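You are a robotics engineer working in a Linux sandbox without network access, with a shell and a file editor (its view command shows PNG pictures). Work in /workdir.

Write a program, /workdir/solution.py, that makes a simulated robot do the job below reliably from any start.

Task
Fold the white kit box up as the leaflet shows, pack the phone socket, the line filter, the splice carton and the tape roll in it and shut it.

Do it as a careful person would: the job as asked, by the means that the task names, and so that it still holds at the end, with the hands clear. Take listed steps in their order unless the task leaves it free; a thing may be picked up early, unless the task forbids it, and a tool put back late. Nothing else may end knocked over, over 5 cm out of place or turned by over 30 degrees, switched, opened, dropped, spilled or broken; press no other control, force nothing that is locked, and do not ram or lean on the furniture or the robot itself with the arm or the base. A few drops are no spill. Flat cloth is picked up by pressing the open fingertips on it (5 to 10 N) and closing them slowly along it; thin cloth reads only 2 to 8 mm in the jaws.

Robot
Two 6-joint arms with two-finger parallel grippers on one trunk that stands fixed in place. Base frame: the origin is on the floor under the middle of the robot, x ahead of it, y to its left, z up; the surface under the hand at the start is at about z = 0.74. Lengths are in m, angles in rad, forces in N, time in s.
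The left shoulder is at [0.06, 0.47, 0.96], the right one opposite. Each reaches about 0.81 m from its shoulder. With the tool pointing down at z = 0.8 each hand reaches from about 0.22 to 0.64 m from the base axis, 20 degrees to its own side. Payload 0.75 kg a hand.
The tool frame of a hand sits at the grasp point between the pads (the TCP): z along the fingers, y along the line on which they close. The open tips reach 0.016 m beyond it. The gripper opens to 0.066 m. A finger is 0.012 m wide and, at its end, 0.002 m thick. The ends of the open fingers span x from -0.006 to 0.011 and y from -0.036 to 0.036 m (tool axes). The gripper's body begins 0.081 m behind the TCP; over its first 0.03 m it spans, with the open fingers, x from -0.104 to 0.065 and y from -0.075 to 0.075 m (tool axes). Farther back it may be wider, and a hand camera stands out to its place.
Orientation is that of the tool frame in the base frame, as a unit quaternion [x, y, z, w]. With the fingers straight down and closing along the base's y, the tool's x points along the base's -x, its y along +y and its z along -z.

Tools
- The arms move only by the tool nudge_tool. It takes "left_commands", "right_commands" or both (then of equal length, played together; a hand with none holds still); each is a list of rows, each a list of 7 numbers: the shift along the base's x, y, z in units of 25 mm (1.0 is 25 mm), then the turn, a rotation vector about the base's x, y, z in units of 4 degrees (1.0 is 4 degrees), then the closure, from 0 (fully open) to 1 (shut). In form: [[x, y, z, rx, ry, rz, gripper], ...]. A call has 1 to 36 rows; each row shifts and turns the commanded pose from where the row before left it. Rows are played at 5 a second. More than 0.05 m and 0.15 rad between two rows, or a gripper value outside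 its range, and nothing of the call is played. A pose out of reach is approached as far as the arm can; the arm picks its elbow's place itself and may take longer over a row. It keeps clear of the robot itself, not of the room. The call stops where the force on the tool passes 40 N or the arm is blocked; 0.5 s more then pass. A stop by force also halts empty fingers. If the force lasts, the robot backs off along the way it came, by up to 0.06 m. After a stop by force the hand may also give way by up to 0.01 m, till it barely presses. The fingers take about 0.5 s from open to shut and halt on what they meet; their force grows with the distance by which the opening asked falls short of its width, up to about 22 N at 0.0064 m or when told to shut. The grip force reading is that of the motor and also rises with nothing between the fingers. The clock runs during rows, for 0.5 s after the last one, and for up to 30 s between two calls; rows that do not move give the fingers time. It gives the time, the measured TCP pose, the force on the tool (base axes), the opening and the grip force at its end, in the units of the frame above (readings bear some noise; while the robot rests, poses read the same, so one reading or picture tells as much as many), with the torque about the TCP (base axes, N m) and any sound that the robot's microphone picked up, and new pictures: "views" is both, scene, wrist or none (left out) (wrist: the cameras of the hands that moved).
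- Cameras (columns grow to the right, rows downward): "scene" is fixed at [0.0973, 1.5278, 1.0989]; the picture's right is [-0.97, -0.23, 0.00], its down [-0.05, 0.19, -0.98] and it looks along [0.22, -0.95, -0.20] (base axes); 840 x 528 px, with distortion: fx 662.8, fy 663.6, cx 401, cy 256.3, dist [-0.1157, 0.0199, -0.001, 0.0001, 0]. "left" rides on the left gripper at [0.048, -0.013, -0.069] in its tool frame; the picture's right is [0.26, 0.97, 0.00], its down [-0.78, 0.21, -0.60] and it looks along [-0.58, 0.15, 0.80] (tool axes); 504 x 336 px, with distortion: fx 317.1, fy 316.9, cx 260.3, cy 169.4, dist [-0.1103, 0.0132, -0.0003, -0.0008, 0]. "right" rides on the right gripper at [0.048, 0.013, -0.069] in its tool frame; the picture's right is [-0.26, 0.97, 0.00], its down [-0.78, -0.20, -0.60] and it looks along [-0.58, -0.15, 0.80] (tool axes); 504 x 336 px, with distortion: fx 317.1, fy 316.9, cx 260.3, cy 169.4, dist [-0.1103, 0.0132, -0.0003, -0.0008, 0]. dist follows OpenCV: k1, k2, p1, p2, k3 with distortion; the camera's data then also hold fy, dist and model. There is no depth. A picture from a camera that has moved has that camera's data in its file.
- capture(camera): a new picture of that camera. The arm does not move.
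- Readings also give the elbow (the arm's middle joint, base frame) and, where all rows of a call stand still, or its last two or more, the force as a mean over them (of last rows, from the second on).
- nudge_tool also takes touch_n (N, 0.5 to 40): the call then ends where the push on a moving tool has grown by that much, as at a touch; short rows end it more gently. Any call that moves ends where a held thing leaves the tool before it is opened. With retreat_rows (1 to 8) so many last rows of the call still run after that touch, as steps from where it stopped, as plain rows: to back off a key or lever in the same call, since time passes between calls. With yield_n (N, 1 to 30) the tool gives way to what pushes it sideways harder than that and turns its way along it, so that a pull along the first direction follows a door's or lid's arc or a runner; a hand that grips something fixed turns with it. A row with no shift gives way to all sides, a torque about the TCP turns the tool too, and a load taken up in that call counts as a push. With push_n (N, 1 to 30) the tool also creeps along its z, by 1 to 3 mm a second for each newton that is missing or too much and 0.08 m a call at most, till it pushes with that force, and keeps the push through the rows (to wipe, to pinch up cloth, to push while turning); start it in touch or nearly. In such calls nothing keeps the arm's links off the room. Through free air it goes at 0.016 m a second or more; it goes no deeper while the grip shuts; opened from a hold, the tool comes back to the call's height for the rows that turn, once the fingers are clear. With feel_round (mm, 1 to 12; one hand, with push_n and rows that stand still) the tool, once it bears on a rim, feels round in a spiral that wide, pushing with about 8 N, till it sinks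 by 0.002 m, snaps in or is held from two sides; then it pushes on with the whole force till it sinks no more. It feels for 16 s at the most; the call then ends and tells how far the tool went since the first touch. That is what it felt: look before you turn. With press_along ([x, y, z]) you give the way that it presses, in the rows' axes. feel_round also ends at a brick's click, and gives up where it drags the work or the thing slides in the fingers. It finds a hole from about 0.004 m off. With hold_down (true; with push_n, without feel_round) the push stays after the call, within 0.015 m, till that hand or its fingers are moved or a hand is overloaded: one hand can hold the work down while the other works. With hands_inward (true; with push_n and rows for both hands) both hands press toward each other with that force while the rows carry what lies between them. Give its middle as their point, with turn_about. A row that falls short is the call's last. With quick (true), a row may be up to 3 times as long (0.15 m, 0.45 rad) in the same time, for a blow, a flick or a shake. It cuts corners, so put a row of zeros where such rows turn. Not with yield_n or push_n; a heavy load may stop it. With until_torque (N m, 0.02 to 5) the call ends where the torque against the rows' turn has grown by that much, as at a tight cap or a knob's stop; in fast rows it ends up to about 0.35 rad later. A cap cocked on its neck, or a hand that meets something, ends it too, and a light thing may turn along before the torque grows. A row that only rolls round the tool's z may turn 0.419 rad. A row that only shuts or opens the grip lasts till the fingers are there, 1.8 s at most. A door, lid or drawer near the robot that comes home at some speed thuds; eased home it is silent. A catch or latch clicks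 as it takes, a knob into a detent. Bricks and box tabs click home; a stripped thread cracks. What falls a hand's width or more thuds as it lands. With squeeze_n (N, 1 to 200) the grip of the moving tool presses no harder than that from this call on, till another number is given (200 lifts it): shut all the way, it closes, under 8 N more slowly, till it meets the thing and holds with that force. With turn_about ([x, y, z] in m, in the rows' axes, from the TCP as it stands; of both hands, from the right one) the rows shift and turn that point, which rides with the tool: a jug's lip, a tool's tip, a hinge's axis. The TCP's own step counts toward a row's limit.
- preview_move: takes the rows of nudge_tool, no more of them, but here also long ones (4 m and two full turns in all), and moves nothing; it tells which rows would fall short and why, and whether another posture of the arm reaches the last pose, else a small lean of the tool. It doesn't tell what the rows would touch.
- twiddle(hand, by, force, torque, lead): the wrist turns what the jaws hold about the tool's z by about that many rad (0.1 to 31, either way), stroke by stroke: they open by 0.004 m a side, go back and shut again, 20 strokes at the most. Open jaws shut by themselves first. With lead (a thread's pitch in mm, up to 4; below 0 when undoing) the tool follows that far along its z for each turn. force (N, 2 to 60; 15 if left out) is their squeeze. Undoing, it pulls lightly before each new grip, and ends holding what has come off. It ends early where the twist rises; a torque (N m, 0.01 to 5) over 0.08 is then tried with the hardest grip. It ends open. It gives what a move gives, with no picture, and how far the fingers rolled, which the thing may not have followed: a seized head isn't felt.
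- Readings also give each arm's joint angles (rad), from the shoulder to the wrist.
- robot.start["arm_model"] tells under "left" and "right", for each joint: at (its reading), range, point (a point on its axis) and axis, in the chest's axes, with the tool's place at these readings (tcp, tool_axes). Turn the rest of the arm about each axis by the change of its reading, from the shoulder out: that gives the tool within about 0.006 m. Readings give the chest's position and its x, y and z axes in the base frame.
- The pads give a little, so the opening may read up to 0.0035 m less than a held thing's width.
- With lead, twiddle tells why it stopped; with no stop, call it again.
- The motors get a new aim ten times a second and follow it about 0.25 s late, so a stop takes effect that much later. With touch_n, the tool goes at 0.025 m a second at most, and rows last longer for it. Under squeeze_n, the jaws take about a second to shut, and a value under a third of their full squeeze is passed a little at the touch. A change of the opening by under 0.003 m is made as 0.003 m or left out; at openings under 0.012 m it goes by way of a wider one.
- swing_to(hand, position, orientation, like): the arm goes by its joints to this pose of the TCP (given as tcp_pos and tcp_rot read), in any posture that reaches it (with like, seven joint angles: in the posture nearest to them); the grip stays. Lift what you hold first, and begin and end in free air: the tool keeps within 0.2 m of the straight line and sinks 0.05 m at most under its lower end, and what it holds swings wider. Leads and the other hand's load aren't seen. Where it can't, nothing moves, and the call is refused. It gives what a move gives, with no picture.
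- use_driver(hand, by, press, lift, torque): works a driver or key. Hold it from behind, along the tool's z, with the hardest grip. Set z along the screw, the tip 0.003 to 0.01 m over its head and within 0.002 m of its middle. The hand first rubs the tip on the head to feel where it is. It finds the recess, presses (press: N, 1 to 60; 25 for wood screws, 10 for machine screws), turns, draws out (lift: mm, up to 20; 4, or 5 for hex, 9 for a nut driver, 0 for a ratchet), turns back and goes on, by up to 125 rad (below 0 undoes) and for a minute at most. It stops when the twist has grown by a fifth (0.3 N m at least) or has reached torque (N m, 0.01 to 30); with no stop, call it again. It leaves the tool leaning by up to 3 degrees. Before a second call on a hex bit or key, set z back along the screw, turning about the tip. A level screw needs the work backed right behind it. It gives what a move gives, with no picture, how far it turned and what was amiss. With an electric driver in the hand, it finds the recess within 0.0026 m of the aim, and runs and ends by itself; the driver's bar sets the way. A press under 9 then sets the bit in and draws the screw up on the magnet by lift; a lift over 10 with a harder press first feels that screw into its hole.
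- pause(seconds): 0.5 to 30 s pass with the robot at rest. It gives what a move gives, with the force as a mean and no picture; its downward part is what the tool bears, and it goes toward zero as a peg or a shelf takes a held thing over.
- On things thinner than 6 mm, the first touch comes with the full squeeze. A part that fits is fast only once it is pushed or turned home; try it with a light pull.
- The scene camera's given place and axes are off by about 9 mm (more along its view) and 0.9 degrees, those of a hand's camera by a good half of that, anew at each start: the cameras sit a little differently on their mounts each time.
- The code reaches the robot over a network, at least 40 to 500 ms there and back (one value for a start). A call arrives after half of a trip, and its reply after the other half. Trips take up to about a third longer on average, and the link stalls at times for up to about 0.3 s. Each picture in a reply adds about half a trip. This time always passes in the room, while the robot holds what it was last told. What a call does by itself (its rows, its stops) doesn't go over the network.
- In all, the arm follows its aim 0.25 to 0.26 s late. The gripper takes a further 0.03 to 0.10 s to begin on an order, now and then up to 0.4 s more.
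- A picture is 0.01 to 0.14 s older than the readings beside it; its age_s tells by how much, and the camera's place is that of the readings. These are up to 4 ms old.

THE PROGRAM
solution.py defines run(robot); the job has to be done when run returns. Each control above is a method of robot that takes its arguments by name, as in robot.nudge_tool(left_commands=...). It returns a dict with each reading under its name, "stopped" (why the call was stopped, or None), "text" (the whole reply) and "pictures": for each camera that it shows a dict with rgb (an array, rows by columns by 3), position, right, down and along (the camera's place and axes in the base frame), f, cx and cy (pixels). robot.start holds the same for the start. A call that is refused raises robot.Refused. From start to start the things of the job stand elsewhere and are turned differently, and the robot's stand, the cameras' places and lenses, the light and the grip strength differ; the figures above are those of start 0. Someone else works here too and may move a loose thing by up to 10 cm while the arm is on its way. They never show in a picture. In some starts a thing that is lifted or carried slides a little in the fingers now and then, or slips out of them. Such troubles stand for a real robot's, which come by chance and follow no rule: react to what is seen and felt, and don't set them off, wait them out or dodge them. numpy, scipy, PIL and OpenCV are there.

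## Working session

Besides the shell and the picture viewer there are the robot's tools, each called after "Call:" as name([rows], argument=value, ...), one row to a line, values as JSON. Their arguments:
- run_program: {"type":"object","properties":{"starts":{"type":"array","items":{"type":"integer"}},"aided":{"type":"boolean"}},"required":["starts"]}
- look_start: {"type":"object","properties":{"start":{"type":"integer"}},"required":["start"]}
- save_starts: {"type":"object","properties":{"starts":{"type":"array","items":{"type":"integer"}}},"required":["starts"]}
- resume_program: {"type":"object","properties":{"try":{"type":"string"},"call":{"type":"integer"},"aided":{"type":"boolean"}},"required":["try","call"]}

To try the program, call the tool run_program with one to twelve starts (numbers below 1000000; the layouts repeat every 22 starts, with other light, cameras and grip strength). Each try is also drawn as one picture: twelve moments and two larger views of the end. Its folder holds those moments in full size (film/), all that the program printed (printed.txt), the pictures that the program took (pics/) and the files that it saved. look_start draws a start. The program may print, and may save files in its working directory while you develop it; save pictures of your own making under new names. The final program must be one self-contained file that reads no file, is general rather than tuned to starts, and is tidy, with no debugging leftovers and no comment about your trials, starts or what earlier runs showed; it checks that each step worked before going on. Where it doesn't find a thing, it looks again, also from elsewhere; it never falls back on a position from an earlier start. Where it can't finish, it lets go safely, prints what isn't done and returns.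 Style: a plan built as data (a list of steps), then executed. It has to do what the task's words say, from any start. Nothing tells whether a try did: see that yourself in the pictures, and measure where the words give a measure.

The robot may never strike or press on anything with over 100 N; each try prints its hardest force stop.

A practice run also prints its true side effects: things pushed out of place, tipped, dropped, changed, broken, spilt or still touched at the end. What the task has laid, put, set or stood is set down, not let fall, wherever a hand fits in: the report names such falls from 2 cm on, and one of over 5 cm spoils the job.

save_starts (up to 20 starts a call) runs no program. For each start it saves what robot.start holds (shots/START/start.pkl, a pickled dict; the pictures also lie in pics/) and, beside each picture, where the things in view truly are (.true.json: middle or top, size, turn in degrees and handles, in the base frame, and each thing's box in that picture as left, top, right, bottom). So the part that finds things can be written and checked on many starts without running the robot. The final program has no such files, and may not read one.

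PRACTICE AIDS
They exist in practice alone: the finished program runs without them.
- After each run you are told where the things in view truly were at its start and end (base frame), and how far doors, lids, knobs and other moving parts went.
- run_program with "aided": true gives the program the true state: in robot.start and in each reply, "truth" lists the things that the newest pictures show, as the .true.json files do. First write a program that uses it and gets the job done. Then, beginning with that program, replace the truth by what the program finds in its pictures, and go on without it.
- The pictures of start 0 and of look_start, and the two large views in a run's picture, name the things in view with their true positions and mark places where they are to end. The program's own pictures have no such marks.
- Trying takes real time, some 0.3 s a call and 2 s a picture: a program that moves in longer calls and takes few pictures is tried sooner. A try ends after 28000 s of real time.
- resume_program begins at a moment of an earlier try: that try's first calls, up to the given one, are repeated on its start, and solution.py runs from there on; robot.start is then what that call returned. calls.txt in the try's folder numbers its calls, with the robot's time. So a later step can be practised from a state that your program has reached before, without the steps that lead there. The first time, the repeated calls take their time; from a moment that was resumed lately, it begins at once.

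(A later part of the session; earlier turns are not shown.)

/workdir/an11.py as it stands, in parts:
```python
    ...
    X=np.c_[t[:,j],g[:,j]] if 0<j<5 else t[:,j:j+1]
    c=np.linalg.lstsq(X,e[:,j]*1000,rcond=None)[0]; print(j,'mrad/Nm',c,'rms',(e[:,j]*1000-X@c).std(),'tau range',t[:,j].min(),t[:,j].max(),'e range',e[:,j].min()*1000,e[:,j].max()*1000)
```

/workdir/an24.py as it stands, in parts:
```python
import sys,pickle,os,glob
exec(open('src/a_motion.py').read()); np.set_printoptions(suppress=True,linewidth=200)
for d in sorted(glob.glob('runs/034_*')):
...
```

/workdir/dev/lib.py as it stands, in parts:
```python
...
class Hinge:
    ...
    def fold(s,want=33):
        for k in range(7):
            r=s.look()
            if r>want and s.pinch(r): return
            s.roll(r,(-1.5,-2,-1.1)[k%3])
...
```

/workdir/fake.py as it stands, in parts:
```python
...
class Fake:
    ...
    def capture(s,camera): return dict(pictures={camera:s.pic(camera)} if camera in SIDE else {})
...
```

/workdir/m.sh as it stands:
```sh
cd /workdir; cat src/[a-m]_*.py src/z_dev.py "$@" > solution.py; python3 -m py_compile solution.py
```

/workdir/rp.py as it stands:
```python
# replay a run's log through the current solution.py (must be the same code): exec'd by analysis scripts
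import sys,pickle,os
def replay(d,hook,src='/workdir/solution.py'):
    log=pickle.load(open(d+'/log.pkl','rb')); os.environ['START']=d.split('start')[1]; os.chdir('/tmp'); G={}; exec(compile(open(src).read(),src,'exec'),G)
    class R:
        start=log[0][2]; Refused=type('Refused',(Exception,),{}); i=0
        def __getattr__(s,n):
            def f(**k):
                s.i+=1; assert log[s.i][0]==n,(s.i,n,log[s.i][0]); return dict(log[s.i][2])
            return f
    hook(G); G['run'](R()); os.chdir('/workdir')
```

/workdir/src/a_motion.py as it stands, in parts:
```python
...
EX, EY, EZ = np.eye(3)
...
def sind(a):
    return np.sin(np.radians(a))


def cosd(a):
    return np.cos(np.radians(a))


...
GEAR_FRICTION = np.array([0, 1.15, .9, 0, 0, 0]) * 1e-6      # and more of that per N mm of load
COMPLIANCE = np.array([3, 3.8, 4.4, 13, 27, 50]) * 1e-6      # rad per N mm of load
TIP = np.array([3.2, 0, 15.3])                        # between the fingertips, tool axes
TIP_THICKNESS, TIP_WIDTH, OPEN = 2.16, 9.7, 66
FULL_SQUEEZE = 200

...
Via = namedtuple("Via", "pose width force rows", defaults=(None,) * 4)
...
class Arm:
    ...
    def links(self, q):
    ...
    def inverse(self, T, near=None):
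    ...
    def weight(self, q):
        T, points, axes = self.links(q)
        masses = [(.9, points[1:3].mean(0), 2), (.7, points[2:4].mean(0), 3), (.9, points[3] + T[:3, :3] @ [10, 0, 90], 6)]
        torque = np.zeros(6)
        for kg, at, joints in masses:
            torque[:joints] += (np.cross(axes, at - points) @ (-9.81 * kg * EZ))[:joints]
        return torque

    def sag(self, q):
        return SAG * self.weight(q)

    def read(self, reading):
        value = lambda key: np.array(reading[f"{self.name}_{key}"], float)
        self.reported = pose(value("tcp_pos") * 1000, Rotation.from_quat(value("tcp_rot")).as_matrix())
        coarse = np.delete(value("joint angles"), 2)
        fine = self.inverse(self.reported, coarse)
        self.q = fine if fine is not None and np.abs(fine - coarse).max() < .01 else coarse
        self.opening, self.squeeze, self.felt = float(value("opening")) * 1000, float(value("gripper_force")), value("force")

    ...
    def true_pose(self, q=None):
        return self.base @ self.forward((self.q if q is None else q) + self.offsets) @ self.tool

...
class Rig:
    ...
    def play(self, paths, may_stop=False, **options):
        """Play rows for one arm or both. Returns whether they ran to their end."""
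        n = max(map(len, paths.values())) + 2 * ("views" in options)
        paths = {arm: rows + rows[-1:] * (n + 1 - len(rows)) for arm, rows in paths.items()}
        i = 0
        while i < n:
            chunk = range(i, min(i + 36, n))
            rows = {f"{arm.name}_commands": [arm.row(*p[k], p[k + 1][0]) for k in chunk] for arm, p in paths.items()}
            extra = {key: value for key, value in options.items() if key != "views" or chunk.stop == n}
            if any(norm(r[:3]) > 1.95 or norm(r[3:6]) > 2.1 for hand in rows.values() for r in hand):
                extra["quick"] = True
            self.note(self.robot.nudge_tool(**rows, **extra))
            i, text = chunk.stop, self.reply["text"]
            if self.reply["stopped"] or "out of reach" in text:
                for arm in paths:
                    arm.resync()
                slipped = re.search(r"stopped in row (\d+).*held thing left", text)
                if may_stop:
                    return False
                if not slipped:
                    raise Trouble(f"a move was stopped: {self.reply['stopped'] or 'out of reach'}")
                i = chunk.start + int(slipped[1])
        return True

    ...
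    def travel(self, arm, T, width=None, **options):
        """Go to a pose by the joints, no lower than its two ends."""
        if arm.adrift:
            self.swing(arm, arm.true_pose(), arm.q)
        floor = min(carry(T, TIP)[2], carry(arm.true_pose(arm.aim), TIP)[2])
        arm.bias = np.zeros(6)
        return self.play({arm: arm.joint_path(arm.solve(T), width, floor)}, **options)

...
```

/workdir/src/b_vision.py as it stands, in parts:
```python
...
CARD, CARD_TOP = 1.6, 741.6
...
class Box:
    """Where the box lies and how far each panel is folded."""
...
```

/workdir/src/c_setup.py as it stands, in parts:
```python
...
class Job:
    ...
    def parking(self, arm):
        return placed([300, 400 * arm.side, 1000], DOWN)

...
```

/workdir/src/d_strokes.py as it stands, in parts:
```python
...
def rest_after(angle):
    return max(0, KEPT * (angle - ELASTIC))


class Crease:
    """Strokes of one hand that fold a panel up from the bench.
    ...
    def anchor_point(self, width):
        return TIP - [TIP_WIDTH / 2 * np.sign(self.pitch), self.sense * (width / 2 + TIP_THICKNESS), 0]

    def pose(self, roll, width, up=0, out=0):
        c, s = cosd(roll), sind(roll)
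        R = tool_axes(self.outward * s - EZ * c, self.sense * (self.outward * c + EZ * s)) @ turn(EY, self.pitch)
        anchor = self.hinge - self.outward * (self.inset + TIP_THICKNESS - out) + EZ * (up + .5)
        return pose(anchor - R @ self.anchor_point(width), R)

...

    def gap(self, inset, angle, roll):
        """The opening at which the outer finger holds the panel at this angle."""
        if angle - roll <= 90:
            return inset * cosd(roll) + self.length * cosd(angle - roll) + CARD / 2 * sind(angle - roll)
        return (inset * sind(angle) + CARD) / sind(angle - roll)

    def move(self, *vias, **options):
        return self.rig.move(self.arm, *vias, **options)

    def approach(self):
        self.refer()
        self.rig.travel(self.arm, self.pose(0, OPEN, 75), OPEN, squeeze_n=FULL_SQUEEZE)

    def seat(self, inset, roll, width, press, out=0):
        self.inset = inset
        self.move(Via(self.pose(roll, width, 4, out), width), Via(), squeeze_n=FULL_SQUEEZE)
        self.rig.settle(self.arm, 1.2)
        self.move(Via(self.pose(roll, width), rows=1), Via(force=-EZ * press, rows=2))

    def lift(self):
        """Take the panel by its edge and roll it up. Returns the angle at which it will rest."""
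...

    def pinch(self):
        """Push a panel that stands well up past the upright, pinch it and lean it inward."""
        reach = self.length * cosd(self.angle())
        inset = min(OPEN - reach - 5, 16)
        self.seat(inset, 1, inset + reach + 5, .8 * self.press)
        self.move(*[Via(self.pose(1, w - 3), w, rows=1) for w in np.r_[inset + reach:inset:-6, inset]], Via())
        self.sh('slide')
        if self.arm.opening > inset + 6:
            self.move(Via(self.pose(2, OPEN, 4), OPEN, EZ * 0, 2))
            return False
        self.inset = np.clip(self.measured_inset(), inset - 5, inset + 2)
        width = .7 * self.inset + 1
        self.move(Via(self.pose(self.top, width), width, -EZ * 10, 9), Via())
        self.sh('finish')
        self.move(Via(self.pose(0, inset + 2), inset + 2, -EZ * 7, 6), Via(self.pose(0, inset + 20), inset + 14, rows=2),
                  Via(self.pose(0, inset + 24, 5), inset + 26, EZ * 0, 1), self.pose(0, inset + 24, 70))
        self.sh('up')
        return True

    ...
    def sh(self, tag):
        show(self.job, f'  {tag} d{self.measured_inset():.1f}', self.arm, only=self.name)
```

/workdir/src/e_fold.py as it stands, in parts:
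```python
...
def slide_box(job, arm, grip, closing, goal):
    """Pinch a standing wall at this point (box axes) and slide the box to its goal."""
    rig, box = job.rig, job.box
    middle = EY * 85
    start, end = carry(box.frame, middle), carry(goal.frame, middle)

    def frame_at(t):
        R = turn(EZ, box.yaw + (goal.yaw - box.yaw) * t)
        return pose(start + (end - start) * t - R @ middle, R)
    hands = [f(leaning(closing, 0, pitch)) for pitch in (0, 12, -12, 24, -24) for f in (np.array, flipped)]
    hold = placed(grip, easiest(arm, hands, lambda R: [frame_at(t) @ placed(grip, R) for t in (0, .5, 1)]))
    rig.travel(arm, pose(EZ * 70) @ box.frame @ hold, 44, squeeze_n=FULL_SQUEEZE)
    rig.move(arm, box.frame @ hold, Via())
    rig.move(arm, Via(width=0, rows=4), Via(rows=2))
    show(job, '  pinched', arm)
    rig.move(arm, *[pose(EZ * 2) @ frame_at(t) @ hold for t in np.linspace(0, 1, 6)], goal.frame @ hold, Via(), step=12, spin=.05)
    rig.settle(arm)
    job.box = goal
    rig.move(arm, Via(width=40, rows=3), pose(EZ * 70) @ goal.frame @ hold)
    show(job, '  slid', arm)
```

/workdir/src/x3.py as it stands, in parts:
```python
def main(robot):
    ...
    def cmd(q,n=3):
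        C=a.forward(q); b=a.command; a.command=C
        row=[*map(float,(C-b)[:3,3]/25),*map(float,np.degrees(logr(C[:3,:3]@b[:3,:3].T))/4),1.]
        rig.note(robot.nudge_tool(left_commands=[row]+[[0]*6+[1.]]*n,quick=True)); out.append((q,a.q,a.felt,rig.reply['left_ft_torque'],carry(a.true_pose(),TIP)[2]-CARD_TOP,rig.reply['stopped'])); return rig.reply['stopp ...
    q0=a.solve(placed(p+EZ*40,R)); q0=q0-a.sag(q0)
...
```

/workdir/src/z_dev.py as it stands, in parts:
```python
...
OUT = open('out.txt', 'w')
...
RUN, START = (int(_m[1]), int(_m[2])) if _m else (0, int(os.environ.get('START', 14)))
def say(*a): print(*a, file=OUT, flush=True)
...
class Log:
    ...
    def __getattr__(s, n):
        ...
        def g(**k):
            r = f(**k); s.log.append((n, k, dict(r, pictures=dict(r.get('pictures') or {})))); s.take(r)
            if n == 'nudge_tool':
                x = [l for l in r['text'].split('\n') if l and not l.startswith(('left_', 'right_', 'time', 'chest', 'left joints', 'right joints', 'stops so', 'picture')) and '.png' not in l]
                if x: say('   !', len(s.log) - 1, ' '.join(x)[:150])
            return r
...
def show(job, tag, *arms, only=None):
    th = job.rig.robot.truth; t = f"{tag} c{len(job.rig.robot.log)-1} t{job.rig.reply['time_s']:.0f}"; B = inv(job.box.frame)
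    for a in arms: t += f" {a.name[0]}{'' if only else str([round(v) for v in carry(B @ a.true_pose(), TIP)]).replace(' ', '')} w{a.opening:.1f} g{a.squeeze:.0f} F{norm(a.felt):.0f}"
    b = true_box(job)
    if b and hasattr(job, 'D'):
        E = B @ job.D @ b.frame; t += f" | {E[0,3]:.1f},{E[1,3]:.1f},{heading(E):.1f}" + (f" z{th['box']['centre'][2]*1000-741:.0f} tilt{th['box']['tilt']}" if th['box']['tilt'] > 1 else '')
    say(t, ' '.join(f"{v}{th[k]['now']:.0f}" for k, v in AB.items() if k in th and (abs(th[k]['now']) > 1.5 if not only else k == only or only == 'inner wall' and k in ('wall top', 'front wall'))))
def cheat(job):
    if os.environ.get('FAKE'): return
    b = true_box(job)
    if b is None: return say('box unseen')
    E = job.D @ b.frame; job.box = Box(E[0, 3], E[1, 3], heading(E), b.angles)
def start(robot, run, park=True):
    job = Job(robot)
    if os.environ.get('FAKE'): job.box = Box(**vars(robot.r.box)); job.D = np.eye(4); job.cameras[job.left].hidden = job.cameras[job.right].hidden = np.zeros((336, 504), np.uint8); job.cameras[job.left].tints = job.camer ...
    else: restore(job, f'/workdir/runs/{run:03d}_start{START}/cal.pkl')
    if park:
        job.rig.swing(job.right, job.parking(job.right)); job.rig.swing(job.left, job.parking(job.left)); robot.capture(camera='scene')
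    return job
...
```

```bash
cd /workdir && cat > an25.py <<'E'
from rp import *
import numpy as np
np.set_printoptions(suppress=True,linewidth=200)
def hook(G):
    L=G['Log']; old=L.__getattr__; st={}
    oa=G['Crease'].approach
    def ap(s): st['c']=s; oa(s)
    G['Crease'].approach=ap
    on=G['Rig'].note
    def note(rig,reply):
        on(rig,reply); s=st.get('c'); n=len(rig.robot.log)-1
        if not s or not(lo<=n<=hi): return
        a=s.arm; T=a.true_pose(); c=G['carry']; q=a.inverse(a.command,a.q); _,pts,ax=a.links(a.q); J=np.cross(ax,c(T,G['TIP'])-pts)
        an=c(T,s.anchor_point(a.opening))-c(a.true_pose(a.aim),s.anchor_point(a.opening)); roll=np.degrees(np.arcsin(s.sense*T[2,1])); e=(q+a.sag(a.q)-a.q)
        f=lambda v,k=1:str(np.round(np.array(v)*k).astype(int).tolist()).replace(' ','')
        print(f'c{n} roll{roll:5.1f} w{a.opening:.0f} d{f(an)} F{f(a.force)} felt{f(a.felt)} e{f(e,1e3)} nom{f(G["COMPLIANCE"]*(J@a.force),1e3)} fr{f((G["FRICTION"]+G["GEAR_FRICTION"]*np.abs(a.weight(a.q)-J@a.force))*a.drift,1e3)} q{f(a.q,57.3)}')
    G['Rig'].note=note
lo,hi=map(int,sys.argv[2:4])
replay('/workdir/runs/'+sys.argv[1],hook)
E
python3 an25.py 036_start14 7 11; python3 an25.py 036_start14 23 35; python3 an25.py 036_start14 46 51;  python3 an25.py 036_start14 64 74
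```

```text
c7 roll -1.4 w66 d[1,1,-1] F[0,0,0] felt[4,-7,-4] e[-1,-10,7,4,0,-9] nom[0,0,0,0,0,0] fr[-4,-12,8,3,-3,-5] q[56,34,103,6,34,-32]
c8 roll -1.4 w66 d[1,2,-1] F[0,0,-22] felt[3,-2,23] e[0,50,27,-4,20,8] nom[0,38,23,-3,21,0] fr[-4,8,8,3,-3,-5] q[55,35,103,6,34,-33]
c9 roll -1.7 w63 d[1,2,-1] F[4,0,-22] felt[-4,3,23] e[-7,48,22,2,12,2] nom[-5,37,20,-8,8,0] fr[-4,8,8,3,3,-5] q[55,35,103,5,34,-33]
c10 roll 21.8 w61 d[2,-1,-1] F[4,0,-19] felt[-11,10,22] e[-12,43,0,-10,-19,-1] nom[-5,32,14,-22,-40,3] fr[-4,5,-6,3,3,-5] q[46,42,88,27,60,-51]
c11 roll 43.1 w51 d[6,-3,-4] F[4,0,-14] felt[-10,9,16] e[-10,35,-3,-12,-17,2] nom[-5,22,7,-23,-55,5] fr[-4,7,-7,3,3,5] q[40,55,70,36,84,-51]
c23 roll  0.6 w66 d[1,-1,0] F[0,0,0] felt[5,-9,-4] e[-6,-13,9,4,-1,-6] nom[0,0,0,0,0,0] fr[-4,-13,8,-3,-3,-5] q[53,37,96,8,39,-34]
c24 roll  1.0 w66 d[0,1,-1] F[0,0,-11] felt[0,-2,10] e[-3,26,15,0,4,0] nom[0,20,12,-2,9,0] fr[-4,7,6,3,-3,-5] q[53,38,96,8,39,-35]
c25 roll  1.8 w15 d[-12,-2,-1] F[0,0,-11] felt[-5,-1,13] e[-23,32,7,-5,-2,-6] nom[0,21,12,-3,8,0] fr[-4,7,6,3,3,-5] q[51,39,92,9,42,-37]
c26 roll 44.5 w7 d[-1,-4,-2] F[0,0,-10] felt[-8,5,14] e[-10,26,13,-19,-19,3] nom[0,18,8,-15,-27,3] fr[-4,9,7,-3,-3,5] q[38,63,57,37,89,-48]
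c27 roll -0.3 w42 d[1,0,-1] F[0,0,0] felt[0,0,-5] e[4,-14,-13,-2,11,9] nom[0,0,0,0,0,0] fr[4,-13,-9,-3,3,5] q[53,30,94,5,48,-32]
c28 roll  0.0 w66 d[1,1,-1] F[0,0,0] felt[2,1,-6] e[7,-14,-9,-6,3,15] nom[0,0,0,0,0,0] fr[4,-13,-9,-3,3,5] q[53,29,93,5,49,-30]
c29 roll  7.9 w66 d[2,1,-1] F[0,0,0] felt[-7,7,2] e[-1,11,-8,3,6,-4] nom[0,0,0,0,0,0] fr[-4,13,-9,3,3,-5] q[47,34,86,13,57,-38]
c30 roll  7.8 w66 d[1,3,1] F[0,0,0] felt[1,-1,4] e[-1,19,0,8,1,-13] nom[0,0,0,0,0,0] fr[-4,13,9,3,-3,-5] q[47,41,88,15,49,-41]
c31 roll  8.0 w66 d[-1,0,0] F[0,0,0] felt[-4,4,3] e[3,20,-14,5,5,-4] nom[0,0,0,0,0,0] fr[4,13,-9,3,3,-5] q[48,41,88,15,49,-42]
c32 roll  7.9 w66 d[-1,0,-1] F[0,0,0] felt[-6,8,3] e[2,19,-16,4,8,2] nom[0,0,0,0,0,0] fr[4,13,-9,-3,3,5] q[48,41,88,15,49,-42]
c33 roll  8.1 w65 d[-4,-1,-1] F[0,0,-14] felt[-1,0,17] e[-11,38,14,-4,3,-4] nom[0,26,15,-7,2,0] fr[-4,5,7,-3,3,-5] q[47,42,86,15,50,-43]
c34 roll 16.8 w13 d[-10,-8,-1] F[0,0,-14] felt[2,-2,2] e[-16,35,17,-20,-15,-5] nom[0,27,15,-11,-8,1] fr[4,6,6,-3,-3,5] q[43,49,74,21,62,-47]
c35 roll -0.8 w66 d[6,-6,11] F[0,0,0] felt[7,-8,-3] e[5,-6,36,2,-9,3] nom[0,0,0,0,0,0] fr[4,-13,9,-3,3,5] q[51,31,89,5,51,-32]
c46 roll -1.2 w64 d[1,0,-2] F[0,0,0] felt[10,-6,-5] e[6,-15,9,0,-3,2] nom[0,0,0,0,0,0] fr[4,-14,9,-3,-3,5] q[34,51,67,-2,65,-52]
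c47 roll -1.2 w64 d[0,0,-1] F[0,0,-22] felt[-2,2,22] e[6,54,29,1,-8,-1] nom[0,44,25,0,-4,0] fr[4,8,8,-3,-3,4] q[34,51,68,-2,64,-52]
c48 roll -1.7 w61 d[-1,1,-1] F[-4,0,-22] felt[10,-4,22] e[12,56,37,1,4,5] nom[4,47,30,6,14,-1] fr[4,9,9,-3,-3,5] q[34,51,68,-2,64,-52]
c49 roll 22.3 w55 d[-4,4,-2] F[-4,0,-19] felt[7,-3,12] e[10,38,26,10,8,2] nom[4,40,29,16,24,-2] fr[4,-8,9,-3,-3,5] q[41,39,93,-31,36,-23]
c50 roll 43.9 w49 d[3,3,-2] F[-4,0,-14] felt[7,0,14] e[30,39,25,10,-14,-2] nom[4,29,21,15,-44,2] fr[4,5,8,-3,3,5] q[47,38,107,-90,32,40]
c51 roll  0.2 w66 d[-1,0,0] F[0,0,0] felt[-11,8,1] e[-3,23,-21,3,11,-4] nom[0,0,0,0,0,0] fr[-4,14,-9,3,3,-5] q[35,43,68,-3,70,-51]
c64 roll  1.0 w66 d[-2,0,0] F[0,0,0] felt[-8,6,3] e[4,17,-14,0,4,-1] nom[0,0,0,0,0,0] fr[4,14,-9,3,3,-5] q[36,44,82,-4,56,-48]
c65 roll  1.0 w66 d[-1,-1,-1] F[0,0,-11] felt[7,-5,12] e[3,28,16,-1,-2,0] nom[0,21,12,1,0,0] fr[4,7,6,3,-3,-4] q[36,44,81,-4,55,-48]
c66 roll  1.6 w15 d[4,2,-1] F[0,0,-11] felt[8,-4,11] e[13,26,18,6,4,4] nom[0,20,12,1,0,0] fr[4,7,6,-1,-3,5] q[38,41,88,-4,51,-46]
c67 roll 44.1 w9 d[-1,2,-2] F[0,0,-10] felt[-1,2,16] e[14,28,13,-1,-21,4] nom[0,17,10,8,-31,2] fr[4,7,6,-3,-3,5] q[53,37,114,-95,36,51]
c68 roll  0.0 w41 d[0,1,2] F[0,0,0] felt[-1,0,-4] e[1,-8,-11,-4,1,5] nom[0,0,0,0,0,0] fr[-3,-13,-9,3,3,-5] q[37,36,82,-3,64,-49]
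c69 roll -0.1 w66 d[-1,1,1] F[0,0,0] felt[10,-7,-3] e[5,-9,3,3,2,0] nom[0,0,0,0,0,0] fr[3,-13,9,3,3,3] q[37,35,83,-3,64,-48]
c70 roll  8.0 w66 d[0,0,1] F[0,0,0] felt[8,-6,-3] e[3,-11,9,-5,-4,12] nom[0,0,0,0,0,0] fr[4,-13,9,-3,-3,5] q[41,29,94,-10,53,-41]
c71 roll  8.2 w66 d[1,-1,0] F[0,0,0] felt[2,-2,3] e[2,12,12,3,-3,-1] nom[0,0,0,0,0,0] fr[3,13,8,-3,-3,5] q[41,37,95,-11,44,-38]
c72 roll  8.2 w65 d[2,1,-1] F[0,0,-14] felt[5,-2,13] e[8,27,23,5,3,1] nom[0,25,15,3,6,0] fr[4,5,7,-3,-3,5] q[41,36,97,-11,43,-37]
c73 roll 16.2 w14 d[6,5,-1] F[0,0,-14] felt[3,1,12] e[12,24,25,19,7,-10] nom[0,23,14,6,6,-1] fr[-4,5,7,3,3,-5] q[46,33,107,-27,33,-19]
c74 roll  0.4 w66 d[1,0,-1] F[0,0,0] felt[0,0,-5] e[-5,-13,-10,7,12,-6] nom[0,0,0,0,0,0] fr[-4,-13,-9,3,3,-5] q[38,33,87,-3,61,-47]
```

```bash
cd /workdir && cat > an26.py <<'E'
from rp import *
import numpy as np
np.set_printoptions(suppress=True,linewidth=200,precision=2)
D=[]
def hook(G):
    on=G['Rig'].note
    def note(rig,reply):
        on(rig,reply); a=rig.left
        if a.adrift or reply.get('stopped') or 'out of reach' in reply['text']: return
        T,pts,ax=a.links(a.q); q=a.inverse(a.command,a.q)
        if q is None or rig.robot.log[-1][0]!='nudge_tool': return
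        tau=np.cross(ax,T[:3,3]-pts)@a.felt/1000+ax@np.array(reply['left_ft_torque'])
        D.append(np.r_[(q-a.q)*1e3,tau,a.weight(a.q)/1000])
    G['Rig'].note=note
for s in (14,4,6):
    D.clear(); replay(f'/workdir/runs/036_start{s}',hook); X=np.array(D); print(s,len(X))
    for j in range(6):
        A=np.c_[-X[:,6+j],-X[:,12+j],np.ones(len(X))]; w=np.ones(len(X))
        for it in range(10):
            c=np.linalg.lstsq(A*w[:,None],X[:,j]*w,rcond=None)[0]; r=X[:,j]-A@c; w=1/np.sqrt(1+(r/2)**2)
        print(' j',j,c,'res',np.median(np.abs(r)).round(2),'tau range',X[:,6+j].min().round(2),X[:,6+j].max().round(2))
E
python3 an26.py
```

```text
14 65
 j 0 [9.67 0.   1.43] res 2.79 tau range -2.03 2.2
 j 1 [  4.88   0.02 -21.94] res 7.52 tau range -13.41 2.64
 j 2 [ 4.25  9.9  19.11] res 2.88 tau range -8.97 3.85
 j 3 [  6.14 -11.58  -1.01] res 1.94 tau range -1.07 0.91
 j 4 [ -0.08 -38.36   2.57] res 4.88 tau range -2.82 3.71
 j 5 [24.57  6.31  1.12] res 2.95 tau range -0.18 0.19
4 68
 j 0 [10.66  0.    0.62] res 3.5 tau range -1.38 1.4
 j 1 [ 3.15  0.74 -5.39] res 3.96 tau range -13.11 2.53
 j 2 [ 3.86  7.17 12.92] res 2.27 tau range -9.39 3.4
 j 3 [10.37 -4.13  0.6 ] res 2.23 tau range -1.0 0.65
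 j 4 [  0.43 -37.9    2.63] res 2.95 tau range -2.4 3.82
 j 5 [40.07 27.37 -0.43] res 3.44 tau range -0.2 0.27
6 65
 j 0 [10.74  0.    0.41] res 2.53 tau range -1.62 2.34
 j 1 [  3.6   -0.92 -20.54] res 4.98 tau range -11.67 3.08
 j 2 [3.59 2.53 1.53] res 2.75 tau range -9.22 3.78
 j 3 [  4.69 -13.65  -0.58] res 2.77 tau range -1.11 0.85
 j 4 [  0.45 -30.66   0.09] res 3.5 tau range -2.83 3.44
 j 5 [ 21.24 -39.55   0.95] res 2.75 tau range -0.26 0.17
```

```bash
cd /workdir && cat > an27.py <<'E'
from rp import *
import numpy as np
np.set_printoptions(suppress=True,linewidth=200,precision=2)
D=[];H=[]
def hook(G):
    on=G['Rig'].note; orow=G['Arm'].row
    def row(a,q,*k):
        r=orow(a,q,*k); H.append(a.inverse(a.command,q)); return r
    G['Arm'].row=row
    def note(rig,reply):
        on(rig,reply); a=rig.left; h=list(H); H.clear()
        if a.adrift or reply.get('stopped') or 'out of reach' in reply['text'] or len(h)<4 or rig.robot.log[-1][0]!='nudge_tool': return
        if a.true_pose()[2,3]<790: return
        e=(h[-1]+a.sag(a.q)-a.q); v=(h[-1]-h[-3])/.4
        D.append(np.r_[e*1e3,v])
    G['Rig'].note=note
for s in (14,4,6): replay(f'/workdir/runs/036_start{s}',hook)
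X=np.array(D); print(len(X))
for j in range(6):
    v=X[:,6+j]; y=X[:,j]*np.sign(v); k=np.abs(v)>.02; o=np.argsort(np.abs(v[k])); parts=np.array_split(o,4)
    print('j',j,' '.join(f'v{np.abs(v[k])[p].mean():.2f}:e{np.median(y[k][p]):.1f}' for p in parts if len(p)))
E
python3 an27.py; python3 - <<'E'
import pickle
log=pickle.load(open('/workdir/runs/036_start14/log.pkl','rb'))
for i in range(6,14): print(i,log[i][0],len(log[i][1].get('left_commands',[])),round(log[i][2]['time_s']-log[i-1][2]['time_s'],2))
print(log[10][2]['text'][:1200])
E
```

```text
31
j 0 v0.07:e4.2 v0.12:e3.7 v0.20:e3.4 v0.24:e4.7
j 1 v0.12:e13.6 v0.15:e14.9 v0.18:e11.8 v0.24:e13.6
j 2 v0.05:e7.3 v0.13:e7.6 v0.26:e10.4 v0.34:e13.6
j 3 v0.05:e1.2 v0.18:e2.6 v0.33:e7.3 v0.56:e8.7
j 4 v0.17:e0.9 v0.23:e2.8 v0.32:e2.2 v0.44:e5.9
j 5 v0.09:e1.7 v0.17:e3.3 v0.28:e4.7 v0.50:e10.4
6 nudge_tool 2 1.0
7 nudge_tool 2 1.0
8 nudge_tool 3 1.1
9 nudge_tool 6 1.8
10 nudge_tool 10 3.1
11 nudge_tool 6 2.3
12 nudge_tool 13 3.2
13 nudge_tool 1 0.8
time_s: 16.2
left_tcp_pos: [0.3187, 0.0905, 0.7672]
left_tcp_rot: [0.639, 0.741, -0.191, -0.074]
left_force: [-11.3, 9.7, 22.1]
left_ft_torque: [0.23, -0.59, 0.23]
left_opening: 0.0607
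left_gripper_force: 8.3
left_joint angles: [0.805, 0.733, 0.0, 1.538, 0.463, 1.042, -0.89]
left_elbow: [0.2298, 0.2941, 1.143]
right_tcp_pos: [0.3134, -0.3977, 1.0125]
right_tcp_rot: [-0.026, 0.999, -0.014, -0.014]
right_force: [4.4, 0.9, 0.6]
right_ft_torque: [0.01, 0.0, -0.07]
right_opening: 0.066
right_gripper_force: 0.0
right_joint angles: [0.293, -0.278, 0.0, 2.025, -0.021, 1.429, 0.246]
right_elbow: [0.0359, -0.4769, 1.2651]
left joints allow a turn about the tool's z of: [2.094, -3.84]
chest position: [-0.0002, -0.0001, 0.9598]
chest axes: [[1.0, 0.0, 0.0004], [0.0, 1.0, -0.0001], [-0.0004, 0.0001, 1.0]]
```

```bash
cd /workdir
python3 - <<'E'
s=open('src/a_motion.py').read()
s=s.replace("np.array([3, 3.8, 4.4, 13, 27, 50])","np.array([10.5, 3.8, 4.4, 13, 27, 50])")
s=s.replace("TIP_THICKNESS, TIP_WIDTH, OPEN = 2.16, 9.7, 66","TIP_THICKNESS, TIP_WIDTH, OPEN = 2.16, 9.7, 66\nRECESS = .1                                           # slope at which a finger's inner face recedes from its tip")
open('src/a_motion.py','w').write(s)
s=open('src/d_strokes.py').read()
a=s.index("    def gap("); b=s.index("    def move(")
s=s[:a]+'''    def gap(self, inset, angle, roll):
        """The opening at which the outer finger holds the panel at this angle, by its edge or with the tip."""
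        depth = self.length * sind(angle - roll) - inset * sind(roll)
        by_edge = inset * cosd(roll) + self.length * cosd(angle - roll) + CARD / 2 * sind(angle - roll) - RECESS * max(depth, 0)
        return max(by_edge, (inset * sind(angle) + CARD) / sind(angle - roll)) if angle - roll > 80 else by_edge

'''+s[b:]
a=s.index("    def pinch("); b=s.index("    def sh(")
s=s[:a]+'''    def fold(self, goal):
        """Push a panel that stands well up past the upright. The further in the anchor fits, the further it goes."""
        rest, v = self.angle(), self.variant
        inset = min(OPEN - self.gap(0, rest, 0) - 7, self.length)
        goal = min(goal, np.interp(inset, [15, 30, 42], [128, 140, 175]))
        roll_at = lambda angle: np.clip(angle - 78, 2, self.top)
        width_at = lambda angle: self.gap(inset, angle, roll_at(angle))
        angles = [rest]
        for angle in np.arange(rest, goal, .25):
            if width_at(angles[-1]) - width_at(angle) > 2.9 or roll_at(angle) - roll_at(angles[-1]) > 3.9:
                angles.append(angle)
        force = lambda angle: -EZ * np.interp(roll_at(angle), [20, 45], [20, 17]) - self.outward * 2
        at = lambda angle: self.pose(roll_at(angle), width_at(angle))
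        self.seat(inset, 2, width_at(rest) + 7, 20)
        rising = [Via(at(a), width_at(a), force(a), 1) for a in angles + [goal]]
        upright = np.searchsorted(angles, 80)
        self.move(Via(at(rest), width_at(rest), force(rest), 3), *rising[1:upright], squeeze_n=v['sf'])
        self.sh(f'slide i{inset:.0f} w{self.arm.width:.0f}')
        self.move(*rising[upright:], Via(), squeeze_n=FULL_SQUEEZE)
        self.sh(f'over {goal:.0f} w{self.arm.width:.0f}')
        back = [goal] + [a for a in angles[::-2] if a > rest_after(goal) - 5]
        self.move(*[Via(at(a), width_at(late), -EZ * 10, 1) for late, a in zip(back, back[1:])], Via(rows=1))
        width = min(self.arm.width + 14, OPEN)
        self.move(Via(self.pose(2, width), width - 4, -EZ * 6, 3), Via(self.pose(2, width, 4), width, EZ * 0, 1), self.pose(0, width, 70))
        self.sh('up')

'''+s[b:]
open('src/d_strokes.py','w').write(s)
E
cat > src/x4.py <<'E'
V=[dict(s0=7,s1=6,n=20,h=2,stages=(23,),sf=8),dict(s0=7,s1=7,n=22,h=0,stages=(),sf=200)]
def look(job):
    job.rig.robot.capture(camera='scene'); cheat(job)
def home(job):
    for i in range(2):
        cheat(job); b=job.box
        if abs(b.yaw)<4 and abs(b.x-385)<14 and abs(b.y-165)<20: break
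        slide_box(job,job.left,[-94,0,18],EX,Box(388,165,0,b.angles))
def crease(job,name,goal,over,top=45):
    if name!='left side': home(job)
    cheat(job); c=Crease(job,job.left,name,top); say('#',name,c.sense,c.pitch,round(c.press)); k=START//2; sh=c.sh
    c.sh=lambda tag: None if tag in('close','back') else sh(tag)
    for i in range(8):
        cheat(job); a=c.angle()
        if a>=goal: break
        if name!='left side' and job.box.x<362: home(job)
        c.approach(); c.variant=V[(k+i)%2]; say(' v',(k+i)%2,end='') if 0 else OUT.write(f'v{(k+i)%2}')
        if a<26: c.lift()
        else: c.fold(over)
        if os.environ.get('FAKE'): job.box.angles[name]=min(goal,[30,68,90][int(a>=26)+int(a>=60)])
def main(robot):
    job=start(robot,33)
    crease(job,'left side',72,146)
    crease(job,'right side',72,146)
    for n in('left lid wing','right lid wing','lid flap'): crease(job,n,85,174)
    crease(job,'inner wall',7,0,36)
    home(job)
    job.rig.travel(job.left,job.parking(job.left)); look(job); show(job,'end')
E
sh m.sh src/x4.py && python3 fake.py 14 | cut -c1-120 | grep -v 'roll' | head -40
```

```text
# left side -1 -12 14
v0  slide i16 w24 d20.2 c13 t28 l w32.1 g8 F1 | 0.0,-0.0,0.0 LS30
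  over 129 w14 d16.2 c14 t32 l w14.3 g22 F1 | 0.0,-0.0,0.0 LS30
  up d16.2 c16 t37 l w41.0 g22 F1 | 0.0,-0.0,0.0 LS30
v1  slide i44 w52 d43.6 c20 t43 l w51.8 g22 F1 | 0.0,-0.0,0.0 LS68
  over 146 w26 d43.6 c21 t47 l w26.5 g22 F1 | 0.0,-0.0,0.0 LS68
  up d43.6 c23 t52 l w64.3 g22 F1 | 0.0,-0.0,0.0 LS68
  pinched c26 t58 l[-94,0,18] w0.0 g22 F1 | 0.0,-0.0,0.0 LS72
  slid c28 t63 l[-94,0,88] w40.0 g22 F1 | 0.0,0.0,0.0 LS72
# right side 1 0 14
v0  slide i16 w24 d20.2 c38 t88 l w32.1 g8 F1 | 0.0,0.0,0.0 RS30
  over 129 w14 d16.2 c39 t93 l w14.3 g22 F1 | 0.0,0.0,0.0 RS30
  up d16.2 c41 t99 l w41.0 g22 F1 | 0.0,0.0,0.0 RS30
v1  slide i44 w52 d43.6 c45 t105 l w51.8 g22 F1 | 0.0,0.0,0.0 RS68
  over 146 w26 d43.6 c46 t111 l w26.5 g22 F1 | 0.0,0.0,0.0 RS68
  up d43.6 c48 t117 l w64.3 g22 F1 | 0.0,0.0,0.0 RS68
# left lid wing -1 0 11
v0  slide i22 w30 d25.8 c58 t142 l w37.9 g8 F1 | 0.0,0.0,0.0 LW30
  over 133 w17 d21.8 c59 t145 l w17.4 g22 F1 | 0.0,0.0,0.0 LW30
  up d21.8 c61 t150 l w41.7 g22 F1 | 0.0,0.0,0.0 LW30
v1  slide i45 w51 d45.1 c65 t156 l w51.2 g22 F1 | 0.0,0.0,0.0 LW68
  over 174 w8 d45.1 c66 t162 l w8.1 g22 F1 | 0.0,0.0,0.0 LW68
  up d45.1 c68 t167 l w63.3 g22 F1 | 0.0,0.0,0.0 LW68
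# right lid wing 1 20 14
v0  slide i22 w30 d25.8 c78 t192 l w37.9 g8 F1 | 0.0,0.0,0.0 RW30
  over 133 w17 d21.8 c79 t197 l w17.4 g22 F1 | 0.0,0.0,0.0 RW30
  up d21.8 c81 t203 l w41.7 g22 F1 | 0.0,0.0,0.0 RW30
v1  slide i45 w51 d45.1 c85 t209 l w51.2 g22 F1 | 0.0,0.0,0.0 RW68
  over 174 w8 d45.1 c86 t216 l w8.1 g22 F1 | 0.0,0.0,0.0 RW68
  up d45.1 c88 t223 l w63.3 g22 F1 | 0.0,0.0,0.0 RW68
# lid flap 1 0 12
v0  slide i22 w30 d26.1 c98 t247 l w38.0 g8 F1 | 0.0,0.0,0.0 FL30
  over 134 w18 d22.1 c99 t250 l w17.6 g22 F1 | 0.0,0.0,0.0 FL30
  up d22.1 c101 t256 l w44.0 g22 F1 | 0.0,0.0,0.0 FL30
v1  slide i45 w54 d44.7 c105 t262 l w53.6 g22 F1 | 0.0,0.0,0.0 FL68
  over 174 w8 d44.7 c106 t267 l w8.1 g22 F1 | 0.0,0.0,0.0 FL68
  up d44.7 c108 t273 l w62.8 g22 F1 | 0.0,0.0,0.0 FL68
# inner wall -1 0 14
end c116 t295 | 0.0,0.0,0.0 LS72 RS72 IW7 LW85 RW85 FL85
real 1 sim None
```

```bash
cd /workdir && sed -i 's/@ box.frame @ hold, 44,/@ box.frame @ hold, 60,/; s/Via(width=40, rows=3), pose(EZ \* 70) @ goal/Via(width=56, rows=4), pose(EZ * 70) @ goal/' src/e_fold.py && sh m.sh src/x4.py
```

```text
(no output)
```

Call:
run_program(starts=[14,4,9], aided=true)

```text
start 14: the program ran to its end; ended at 226 s after 112 calls; force stops 1, the hardest at 40 N; side effects: kit box lid is still touched; kit box left dust is still touched; picture: runs/037_start14/film.png
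truly, at the start (base frame, m): white kit box middle [0.421, 0.092, 0.741], turned 6.0 degrees; phone socket middle [0.322, -0.235, 0.752], turned -99.0 degrees; white kit box inside top [0.421, 0.093, 0.742], turned 6.0 degrees; line filter middle [0.441, -0.206, 0.751], turned -88.0 degrees; splice carton middle [0.549, -0.219, 0.752], turned -80.0 degrees; tape roll middle [0.652, -0.23, 0.749], turned -173.0 degrees; white kit box inner wall middle [0.44, -0.084, 0.741], turned to -0.0 degrees (shut 90.0, open 0.0); white kit box left side middle [0.304, 0.079, 0.741], turned to 0.0 degrees (shut 90.0, open 0.0); white kit box wall top middle [0.437, -0.057, 0.741], turned to -0.0 degrees (shut 90.0, open 0.0); white kit box left front ear middle [0.318, -0.041, 0.741], turned to -0.0 degrees (shut 90.0, open 0.0); white kit box front wall middle [0.434, -0.028, 0.741], turned to -0.0 degrees (shut 90.0, open 0.0); white kit box left back ear middle [0.292, 0.199, 0.741], turned to 0.0 degrees (shut 90.0, open 0.0); white kit box back wall middle [0.408, 0.212, 0.741], turned to -0.0 degrees (shut 90.0, open 0.0); white kit box right front ear middle [0.55, -0.017, 0.741], turned to -0.0 degrees (shut 90.0, open 0.0); white kit box left lid wing middle [0.287, 0.32, 0.741], turned to 0.0 degrees (shut 90.0, open 0.0); white kit box right side middle [0.537, 0.104, 0.741], turned to 0.0 degrees (shut 90.0, open 0.0)
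truly, at the end (base frame, m): white kit box middle [0.384, 0.167, 0.741], turned 0.0 degrees; phone socket middle [0.322, -0.235, 0.752], turned -99.0 degrees; white kit box inside top [0.384, 0.168, 0.742], turned 0.0 degrees; line filter middle [0.441, -0.206, 0.751], turned -88.0 degrees; splice carton middle [0.549, -0.219, 0.752], turned -80.0 degrees; tape roll middle [0.652, -0.23, 0.749], turned -173.0 degrees; white kit box left lid wing middle [0.28, 0.409, 0.751], turned to 29.6 degrees (shut 90.0, open 0.0); white kit box lid middle [0.385, 0.405, 0.741], turned to 0.1 degrees (shut 90.0, open 0.0); white kit box left back ear middle [0.287, 0.288, 0.766], turned to -1.1 degrees (shut 90.0, open 0.0); white kit box lid flap middle [0.386, 0.518, 0.741], turned to 0.3 degrees (shut 90.0, open 0.0); white kit box back wall middle [0.385, 0.288, 0.741], turned to -0.2 degrees (shut 90.0, open 0.0); white kit box right lid wing middle [0.494, 0.408, 0.741], turned to 0.6 degrees (shut 90.0, open 0.0); white kit box right back ear middle [0.481, 0.287, 0.766], turned to -0.2 degrees (shut 90.0, open 0.0); white kit box left side middle [0.287, 0.168, 0.766], turned to 75.4 degrees (shut 90.0, open 0.0); white kit box right side middle [0.481, 0.167, 0.767], turned to 77.7 degrees (shut 90.0, open 0.0); white kit box left front ear middle [0.286, 0.046, 0.766], turned to -0.9 degrees (shut 90.0, open 0.0)
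truly, parts that move: white kit box inner wall turns from 90 (shut) to 0 (open) degrees: -0 at the start, -0.2 to -0 on the way, -0.1 at the end; white kit box left side turns from 90 (shut) to 0 (open) degrees: 0 at the start, 0 to 139.1 on the way, 75.4 at the end; white kit box wall top turns from 90 (shut) to 0 (open) degrees: -0 at the start, -0.1 to -0 on the way, -0.1 at the end; white kit box left front ear turns from 90 (shut) to 0 (open) degrees: -0 at the start, -3 to 0.1 on the way, -0.9 at the end; white kit box front wall turns from 90 (shut) to 0 (open) degrees: -0 at the start, -0 to 0.5 on the way, 0.1 at the end; white kit box left back ear turns from 90 (shut) to 0 (open) degrees: 0 at the start, -3 to 0.1 on the way, -1.1 at the end; white kit box back wall turns from 90 (shut) to 0 (open) degrees: -0 at the start, -0.3 to 0.4 on the way, -0.2 at the end; white kit box right front ear turns from 90 (shut) to 0 (open) degrees: -0 at the start, -10.8 to 0.4 on the way, -0.2 at the end

start 4: the program ran to its end; ended at 212 s after 99 calls; force stops 1, the hardest at 44 N; side effects: kit box lid is still touched; picture: runs/037_start4/film.png
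truly, at the start (base frame, m): white kit box middle [0.393, 0.123, 0.741], turned 7.0 degrees; phone socket middle [0.303, -0.153, 0.752], turned -78.0 degrees; white kit box inside top [0.393, 0.124, 0.742], turned 7.0 degrees; line filter middle [0.388, -0.164, 0.751], turned 77.0 degrees; splice carton middle [0.464, -0.142, 0.752], turned -90.0 degrees; tape roll middle [0.576, -0.137, 0.749], turned -141.0 degrees; white kit box back wall middle [0.378, 0.243, 0.741], turned to -0.0 degrees (shut 90.0, open 0.0); white kit box right side middle [0.509, 0.138, 0.741], turned to 0.0 degrees (shut 90.0, open 0.0); white kit box left side middle [0.277, 0.108, 0.741], turned to 0.0 degrees (shut 90.0, open 0.0); white kit box right back ear middle [0.494, 0.257, 0.741], turned to 0.0 degrees (shut 90.0, open 0.0); white kit box left back ear middle [0.262, 0.228, 0.741], turned to 0.0 degrees (shut 90.0, open 0.0); white kit box front wall middle [0.408, 0.003, 0.741], turned to -0.0 degrees (shut 90.0, open 0.0); white kit box wall top middle [0.412, -0.025, 0.741], turned to -0.0 degrees (shut 90.0, open 0.0); white kit box right front ear middle [0.524, 0.017, 0.741], turned to -0.0 degrees (shut 90.0, open 0.0); white kit box left front ear middle [0.292, -0.012, 0.741], turned to -0.0 degrees (shut 90.0, open 0.0); white kit box lid middle [0.363, 0.359, 0.741], turned to 0.0 degrees (shut 90.0, open 0.0)
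truly, at the end (base frame, m): white kit box middle [0.405, 0.163, 0.741], turned -4.0 degrees; phone socket middle [0.303, -0.153, 0.752], turned -78.0 degrees; white kit box inside top [0.405, 0.164, 0.742], turned -4.0 degrees; line filter middle [0.388, -0.164, 0.751], turned 77.0 degrees; splice carton middle [0.464, -0.142, 0.752], turned -90.0 degrees; tape roll middle [0.576, -0.137, 0.749], turned -141.0 degrees; white kit box left lid wing middle [0.319, 0.412, 0.751], turned to 28.3 degrees (shut 90.0, open 0.0); white kit box lid middle [0.424, 0.4, 0.741], turned to 0.7 degrees (shut 90.0, open 0.0); white kit box left back ear middle [0.317, 0.29, 0.766], turned to -0.1 degrees (shut 90.0, open 0.0); white kit box lid flap middle [0.433, 0.513, 0.741], turned to 0.5 degrees (shut 90.0, open 0.0); white kit box back wall middle [0.415, 0.284, 0.741], turned to -0.8 degrees (shut 90.0, open 0.0); white kit box right lid wing middle [0.532, 0.396, 0.741], turned to 0.5 degrees (shut 90.0, open 0.0); white kit box right back ear middle [0.513, 0.275, 0.766], turned to -0.9 degrees (shut 90.0, open 0.0); white kit box left side middle [0.308, 0.171, 0.766], turned to 74.4 degrees (shut 90.0, open 0.0); white kit box right side middle [0.503, 0.156, 0.766], turned to 74.4 degrees (shut 90.0, open 0.0); white kit box left front ear middle [0.298, 0.05, 0.766], turned to -0.1 degrees (shut 90.0, open 0.0)
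truly, parts that move: white kit box back wall turns from 90 (shut) to 0 (open) degrees: -0 at the start, -0.8 to 0.4 on the way, -0.8 at the end; white kit box right side turns from 90 (shut) to 0 (open) degrees: 0 at the start, 0 to 137.7 on the way, 74.4 at the end; white kit box left side turns from 90 (shut) to 0 (open) degrees: 0 at the start, 0 to 141.1 on the way, 74.4 at the end; white kit box right back ear turns from 90 (shut) to 0 (open) degrees: 0 at the start, -1.1 to 0.6 on the way, -0.9 at the end; white kit box left back ear turns from 90 (shut) to 0 (open) degrees: 0 at the start, -8.4 to 0.1 on the way, -0.1 at the end; white kit box front wall turns from 90 (shut) to 0 (open) degrees: -0 at the start, -0 to 0.4 on the way, 0.1 at the end; white kit box wall top turns from 90 (shut) to 0 (open) degrees: -0 at the start, -0.1 to -0 on the way, -0.1 at the end; white kit box right front ear turns from 90 (shut) to 0 (open) degrees: -0 at the start, -1.1 to 0.4 on the way, -1.1 at the end

start 9: the program ran to its end; ended at 245 s after 111 calls; force stops 1, the hardest at 42 N; side effects: kit box left dust is still touched; picture: runs/037_start9/film.png
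truly, at the start (base frame, m): white kit box middle [0.454, 0.086, 0.741], turned 3.0 degrees; phone socket middle [0.317, -0.18, 0.752], turned 90.0 degrees; white kit box inside top [0.454, 0.088, 0.742], turned 3.0 degrees; line filter middle [0.4, -0.197, 0.751], turned -24.0 degrees; splice carton middle [0.52, -0.182, 0.752], turned -10.0 degrees; tape roll middle [0.672, -0.186, 0.749], turned -132.0 degrees; white kit box left side middle [0.338, 0.08, 0.741], turned to 0.0 degrees (shut 90.0, open 0.0); white kit box left back ear middle [0.331, 0.2, 0.741], turned to 0.0 degrees (shut 90.0, open 0.0); white kit box left front ear middle [0.345, -0.041, 0.741], turned to -0.0 degrees (shut 90.0, open 0.0); white kit box back wall middle [0.448, 0.207, 0.741], turned to -0.0 degrees (shut 90.0, open 0.0); white kit box inner wall middle [0.464, -0.09, 0.741], turned to -0.0 degrees (shut 90.0, open 0.0); white kit box front wall middle [0.461, -0.034, 0.741], turned to -0.0 degrees (shut 90.0, open 0.0); white kit box wall top middle [0.463, -0.062, 0.741], turned to -0.0 degrees (shut 90.0, open 0.0); white kit box left lid wing middle [0.333, 0.321, 0.741], turned to 0.0 degrees (shut 90.0, open 0.0); white kit box lid middle [0.441, 0.324, 0.741], turned to 0.0 degrees (shut 90.0, open 0.0); white kit box right side middle [0.571, 0.093, 0.741], turned to 0.0 degrees (shut 90.0, open 0.0)
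truly, at the end (base frame, m): white kit box middle [0.401, 0.157, 0.741], turned -4.0 degrees; phone socket middle [0.317, -0.18, 0.752], turned 90.0 degrees; white kit box inside top [0.401, 0.158, 0.742], turned -4.0 degrees; line filter middle [0.4, -0.197, 0.751], turned -24.0 degrees; splice carton middle [0.52, -0.182, 0.752], turned -10.0 degrees; white kit box left lid wing middle [0.314, 0.406, 0.751], turned to 29.1 degrees (shut 90.0, open 0.0); white kit box lid middle [0.419, 0.394, 0.741], turned to 0.2 degrees (shut 90.0, open 0.0); white kit box left back ear middle [0.313, 0.284, 0.766], turned to 0.1 degrees (shut 90.0, open 0.0); white kit box lid flap middle [0.428, 0.507, 0.741], turned to 0.7 degrees (shut 90.0, open 0.0); white kit box back wall middle [0.41, 0.277, 0.741], turned to -0.3 degrees (shut 90.0, open 0.0); white kit box right lid wing middle [0.527, 0.39, 0.741], turned to 0.5 degrees (shut 90.0, open 0.0); white kit box right back ear middle [0.507, 0.269, 0.766], turned to -0.6 degrees (shut 90.0, open 0.0); white kit box left side middle [0.304, 0.164, 0.766], turned to 76.3 degrees (shut 90.0, open 0.0); white kit box right side middle [0.498, 0.15, 0.767], turned to 76.7 degrees (shut 90.0, open 0.0); white kit box left front ear middle [0.295, 0.043, 0.766], turned to -0.0 degrees (shut 90.0, open 0.0); white kit box front wall middle [0.392, 0.036, 0.741], turned to 0.1 degrees (shut 90.0, open 0.0)
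truly, parts that move: white kit box left side turns from 90 (shut) to 0 (open) degrees: 0 at the start, 0 to 142.6 on the way, 76.3 at the end; white kit box left back ear turns from 90 (shut) to 0 (open) degrees: 0 at the start, -10.5 to 0.1 on the way, 0.1 at the end; white kit box left front ear turns from 90 (shut) to 0 (open) degrees: -0 at the start, -10.5 to -0 on the way, -0 at the end; white kit box back wall turns from 90 (shut) to 0 (open) degrees: -0 at the start, -0.4 to 0.3 on the way, -0.3 at the end; white kit box inner wall turns from 90 (shut) to 0 (open) degrees: -0 at the start, -0.1 to -0 on the way, -0.1 at the end; white kit box front wall turns from 90 (shut) to 0 (open) degrees: -0 at the start, -0 to 0.4 on the way, 0.1 at the end; white kit box wall top turns from 90 (shut) to 0 (open) degrees: -0 at the start, -0.1 to -0 on the way, -0 at the end; white kit box left lid wing turns from 90 (shut) to 0 (open) degrees: 0 at the start, 0 to 63.7 on the way, 29.1 at the end
```

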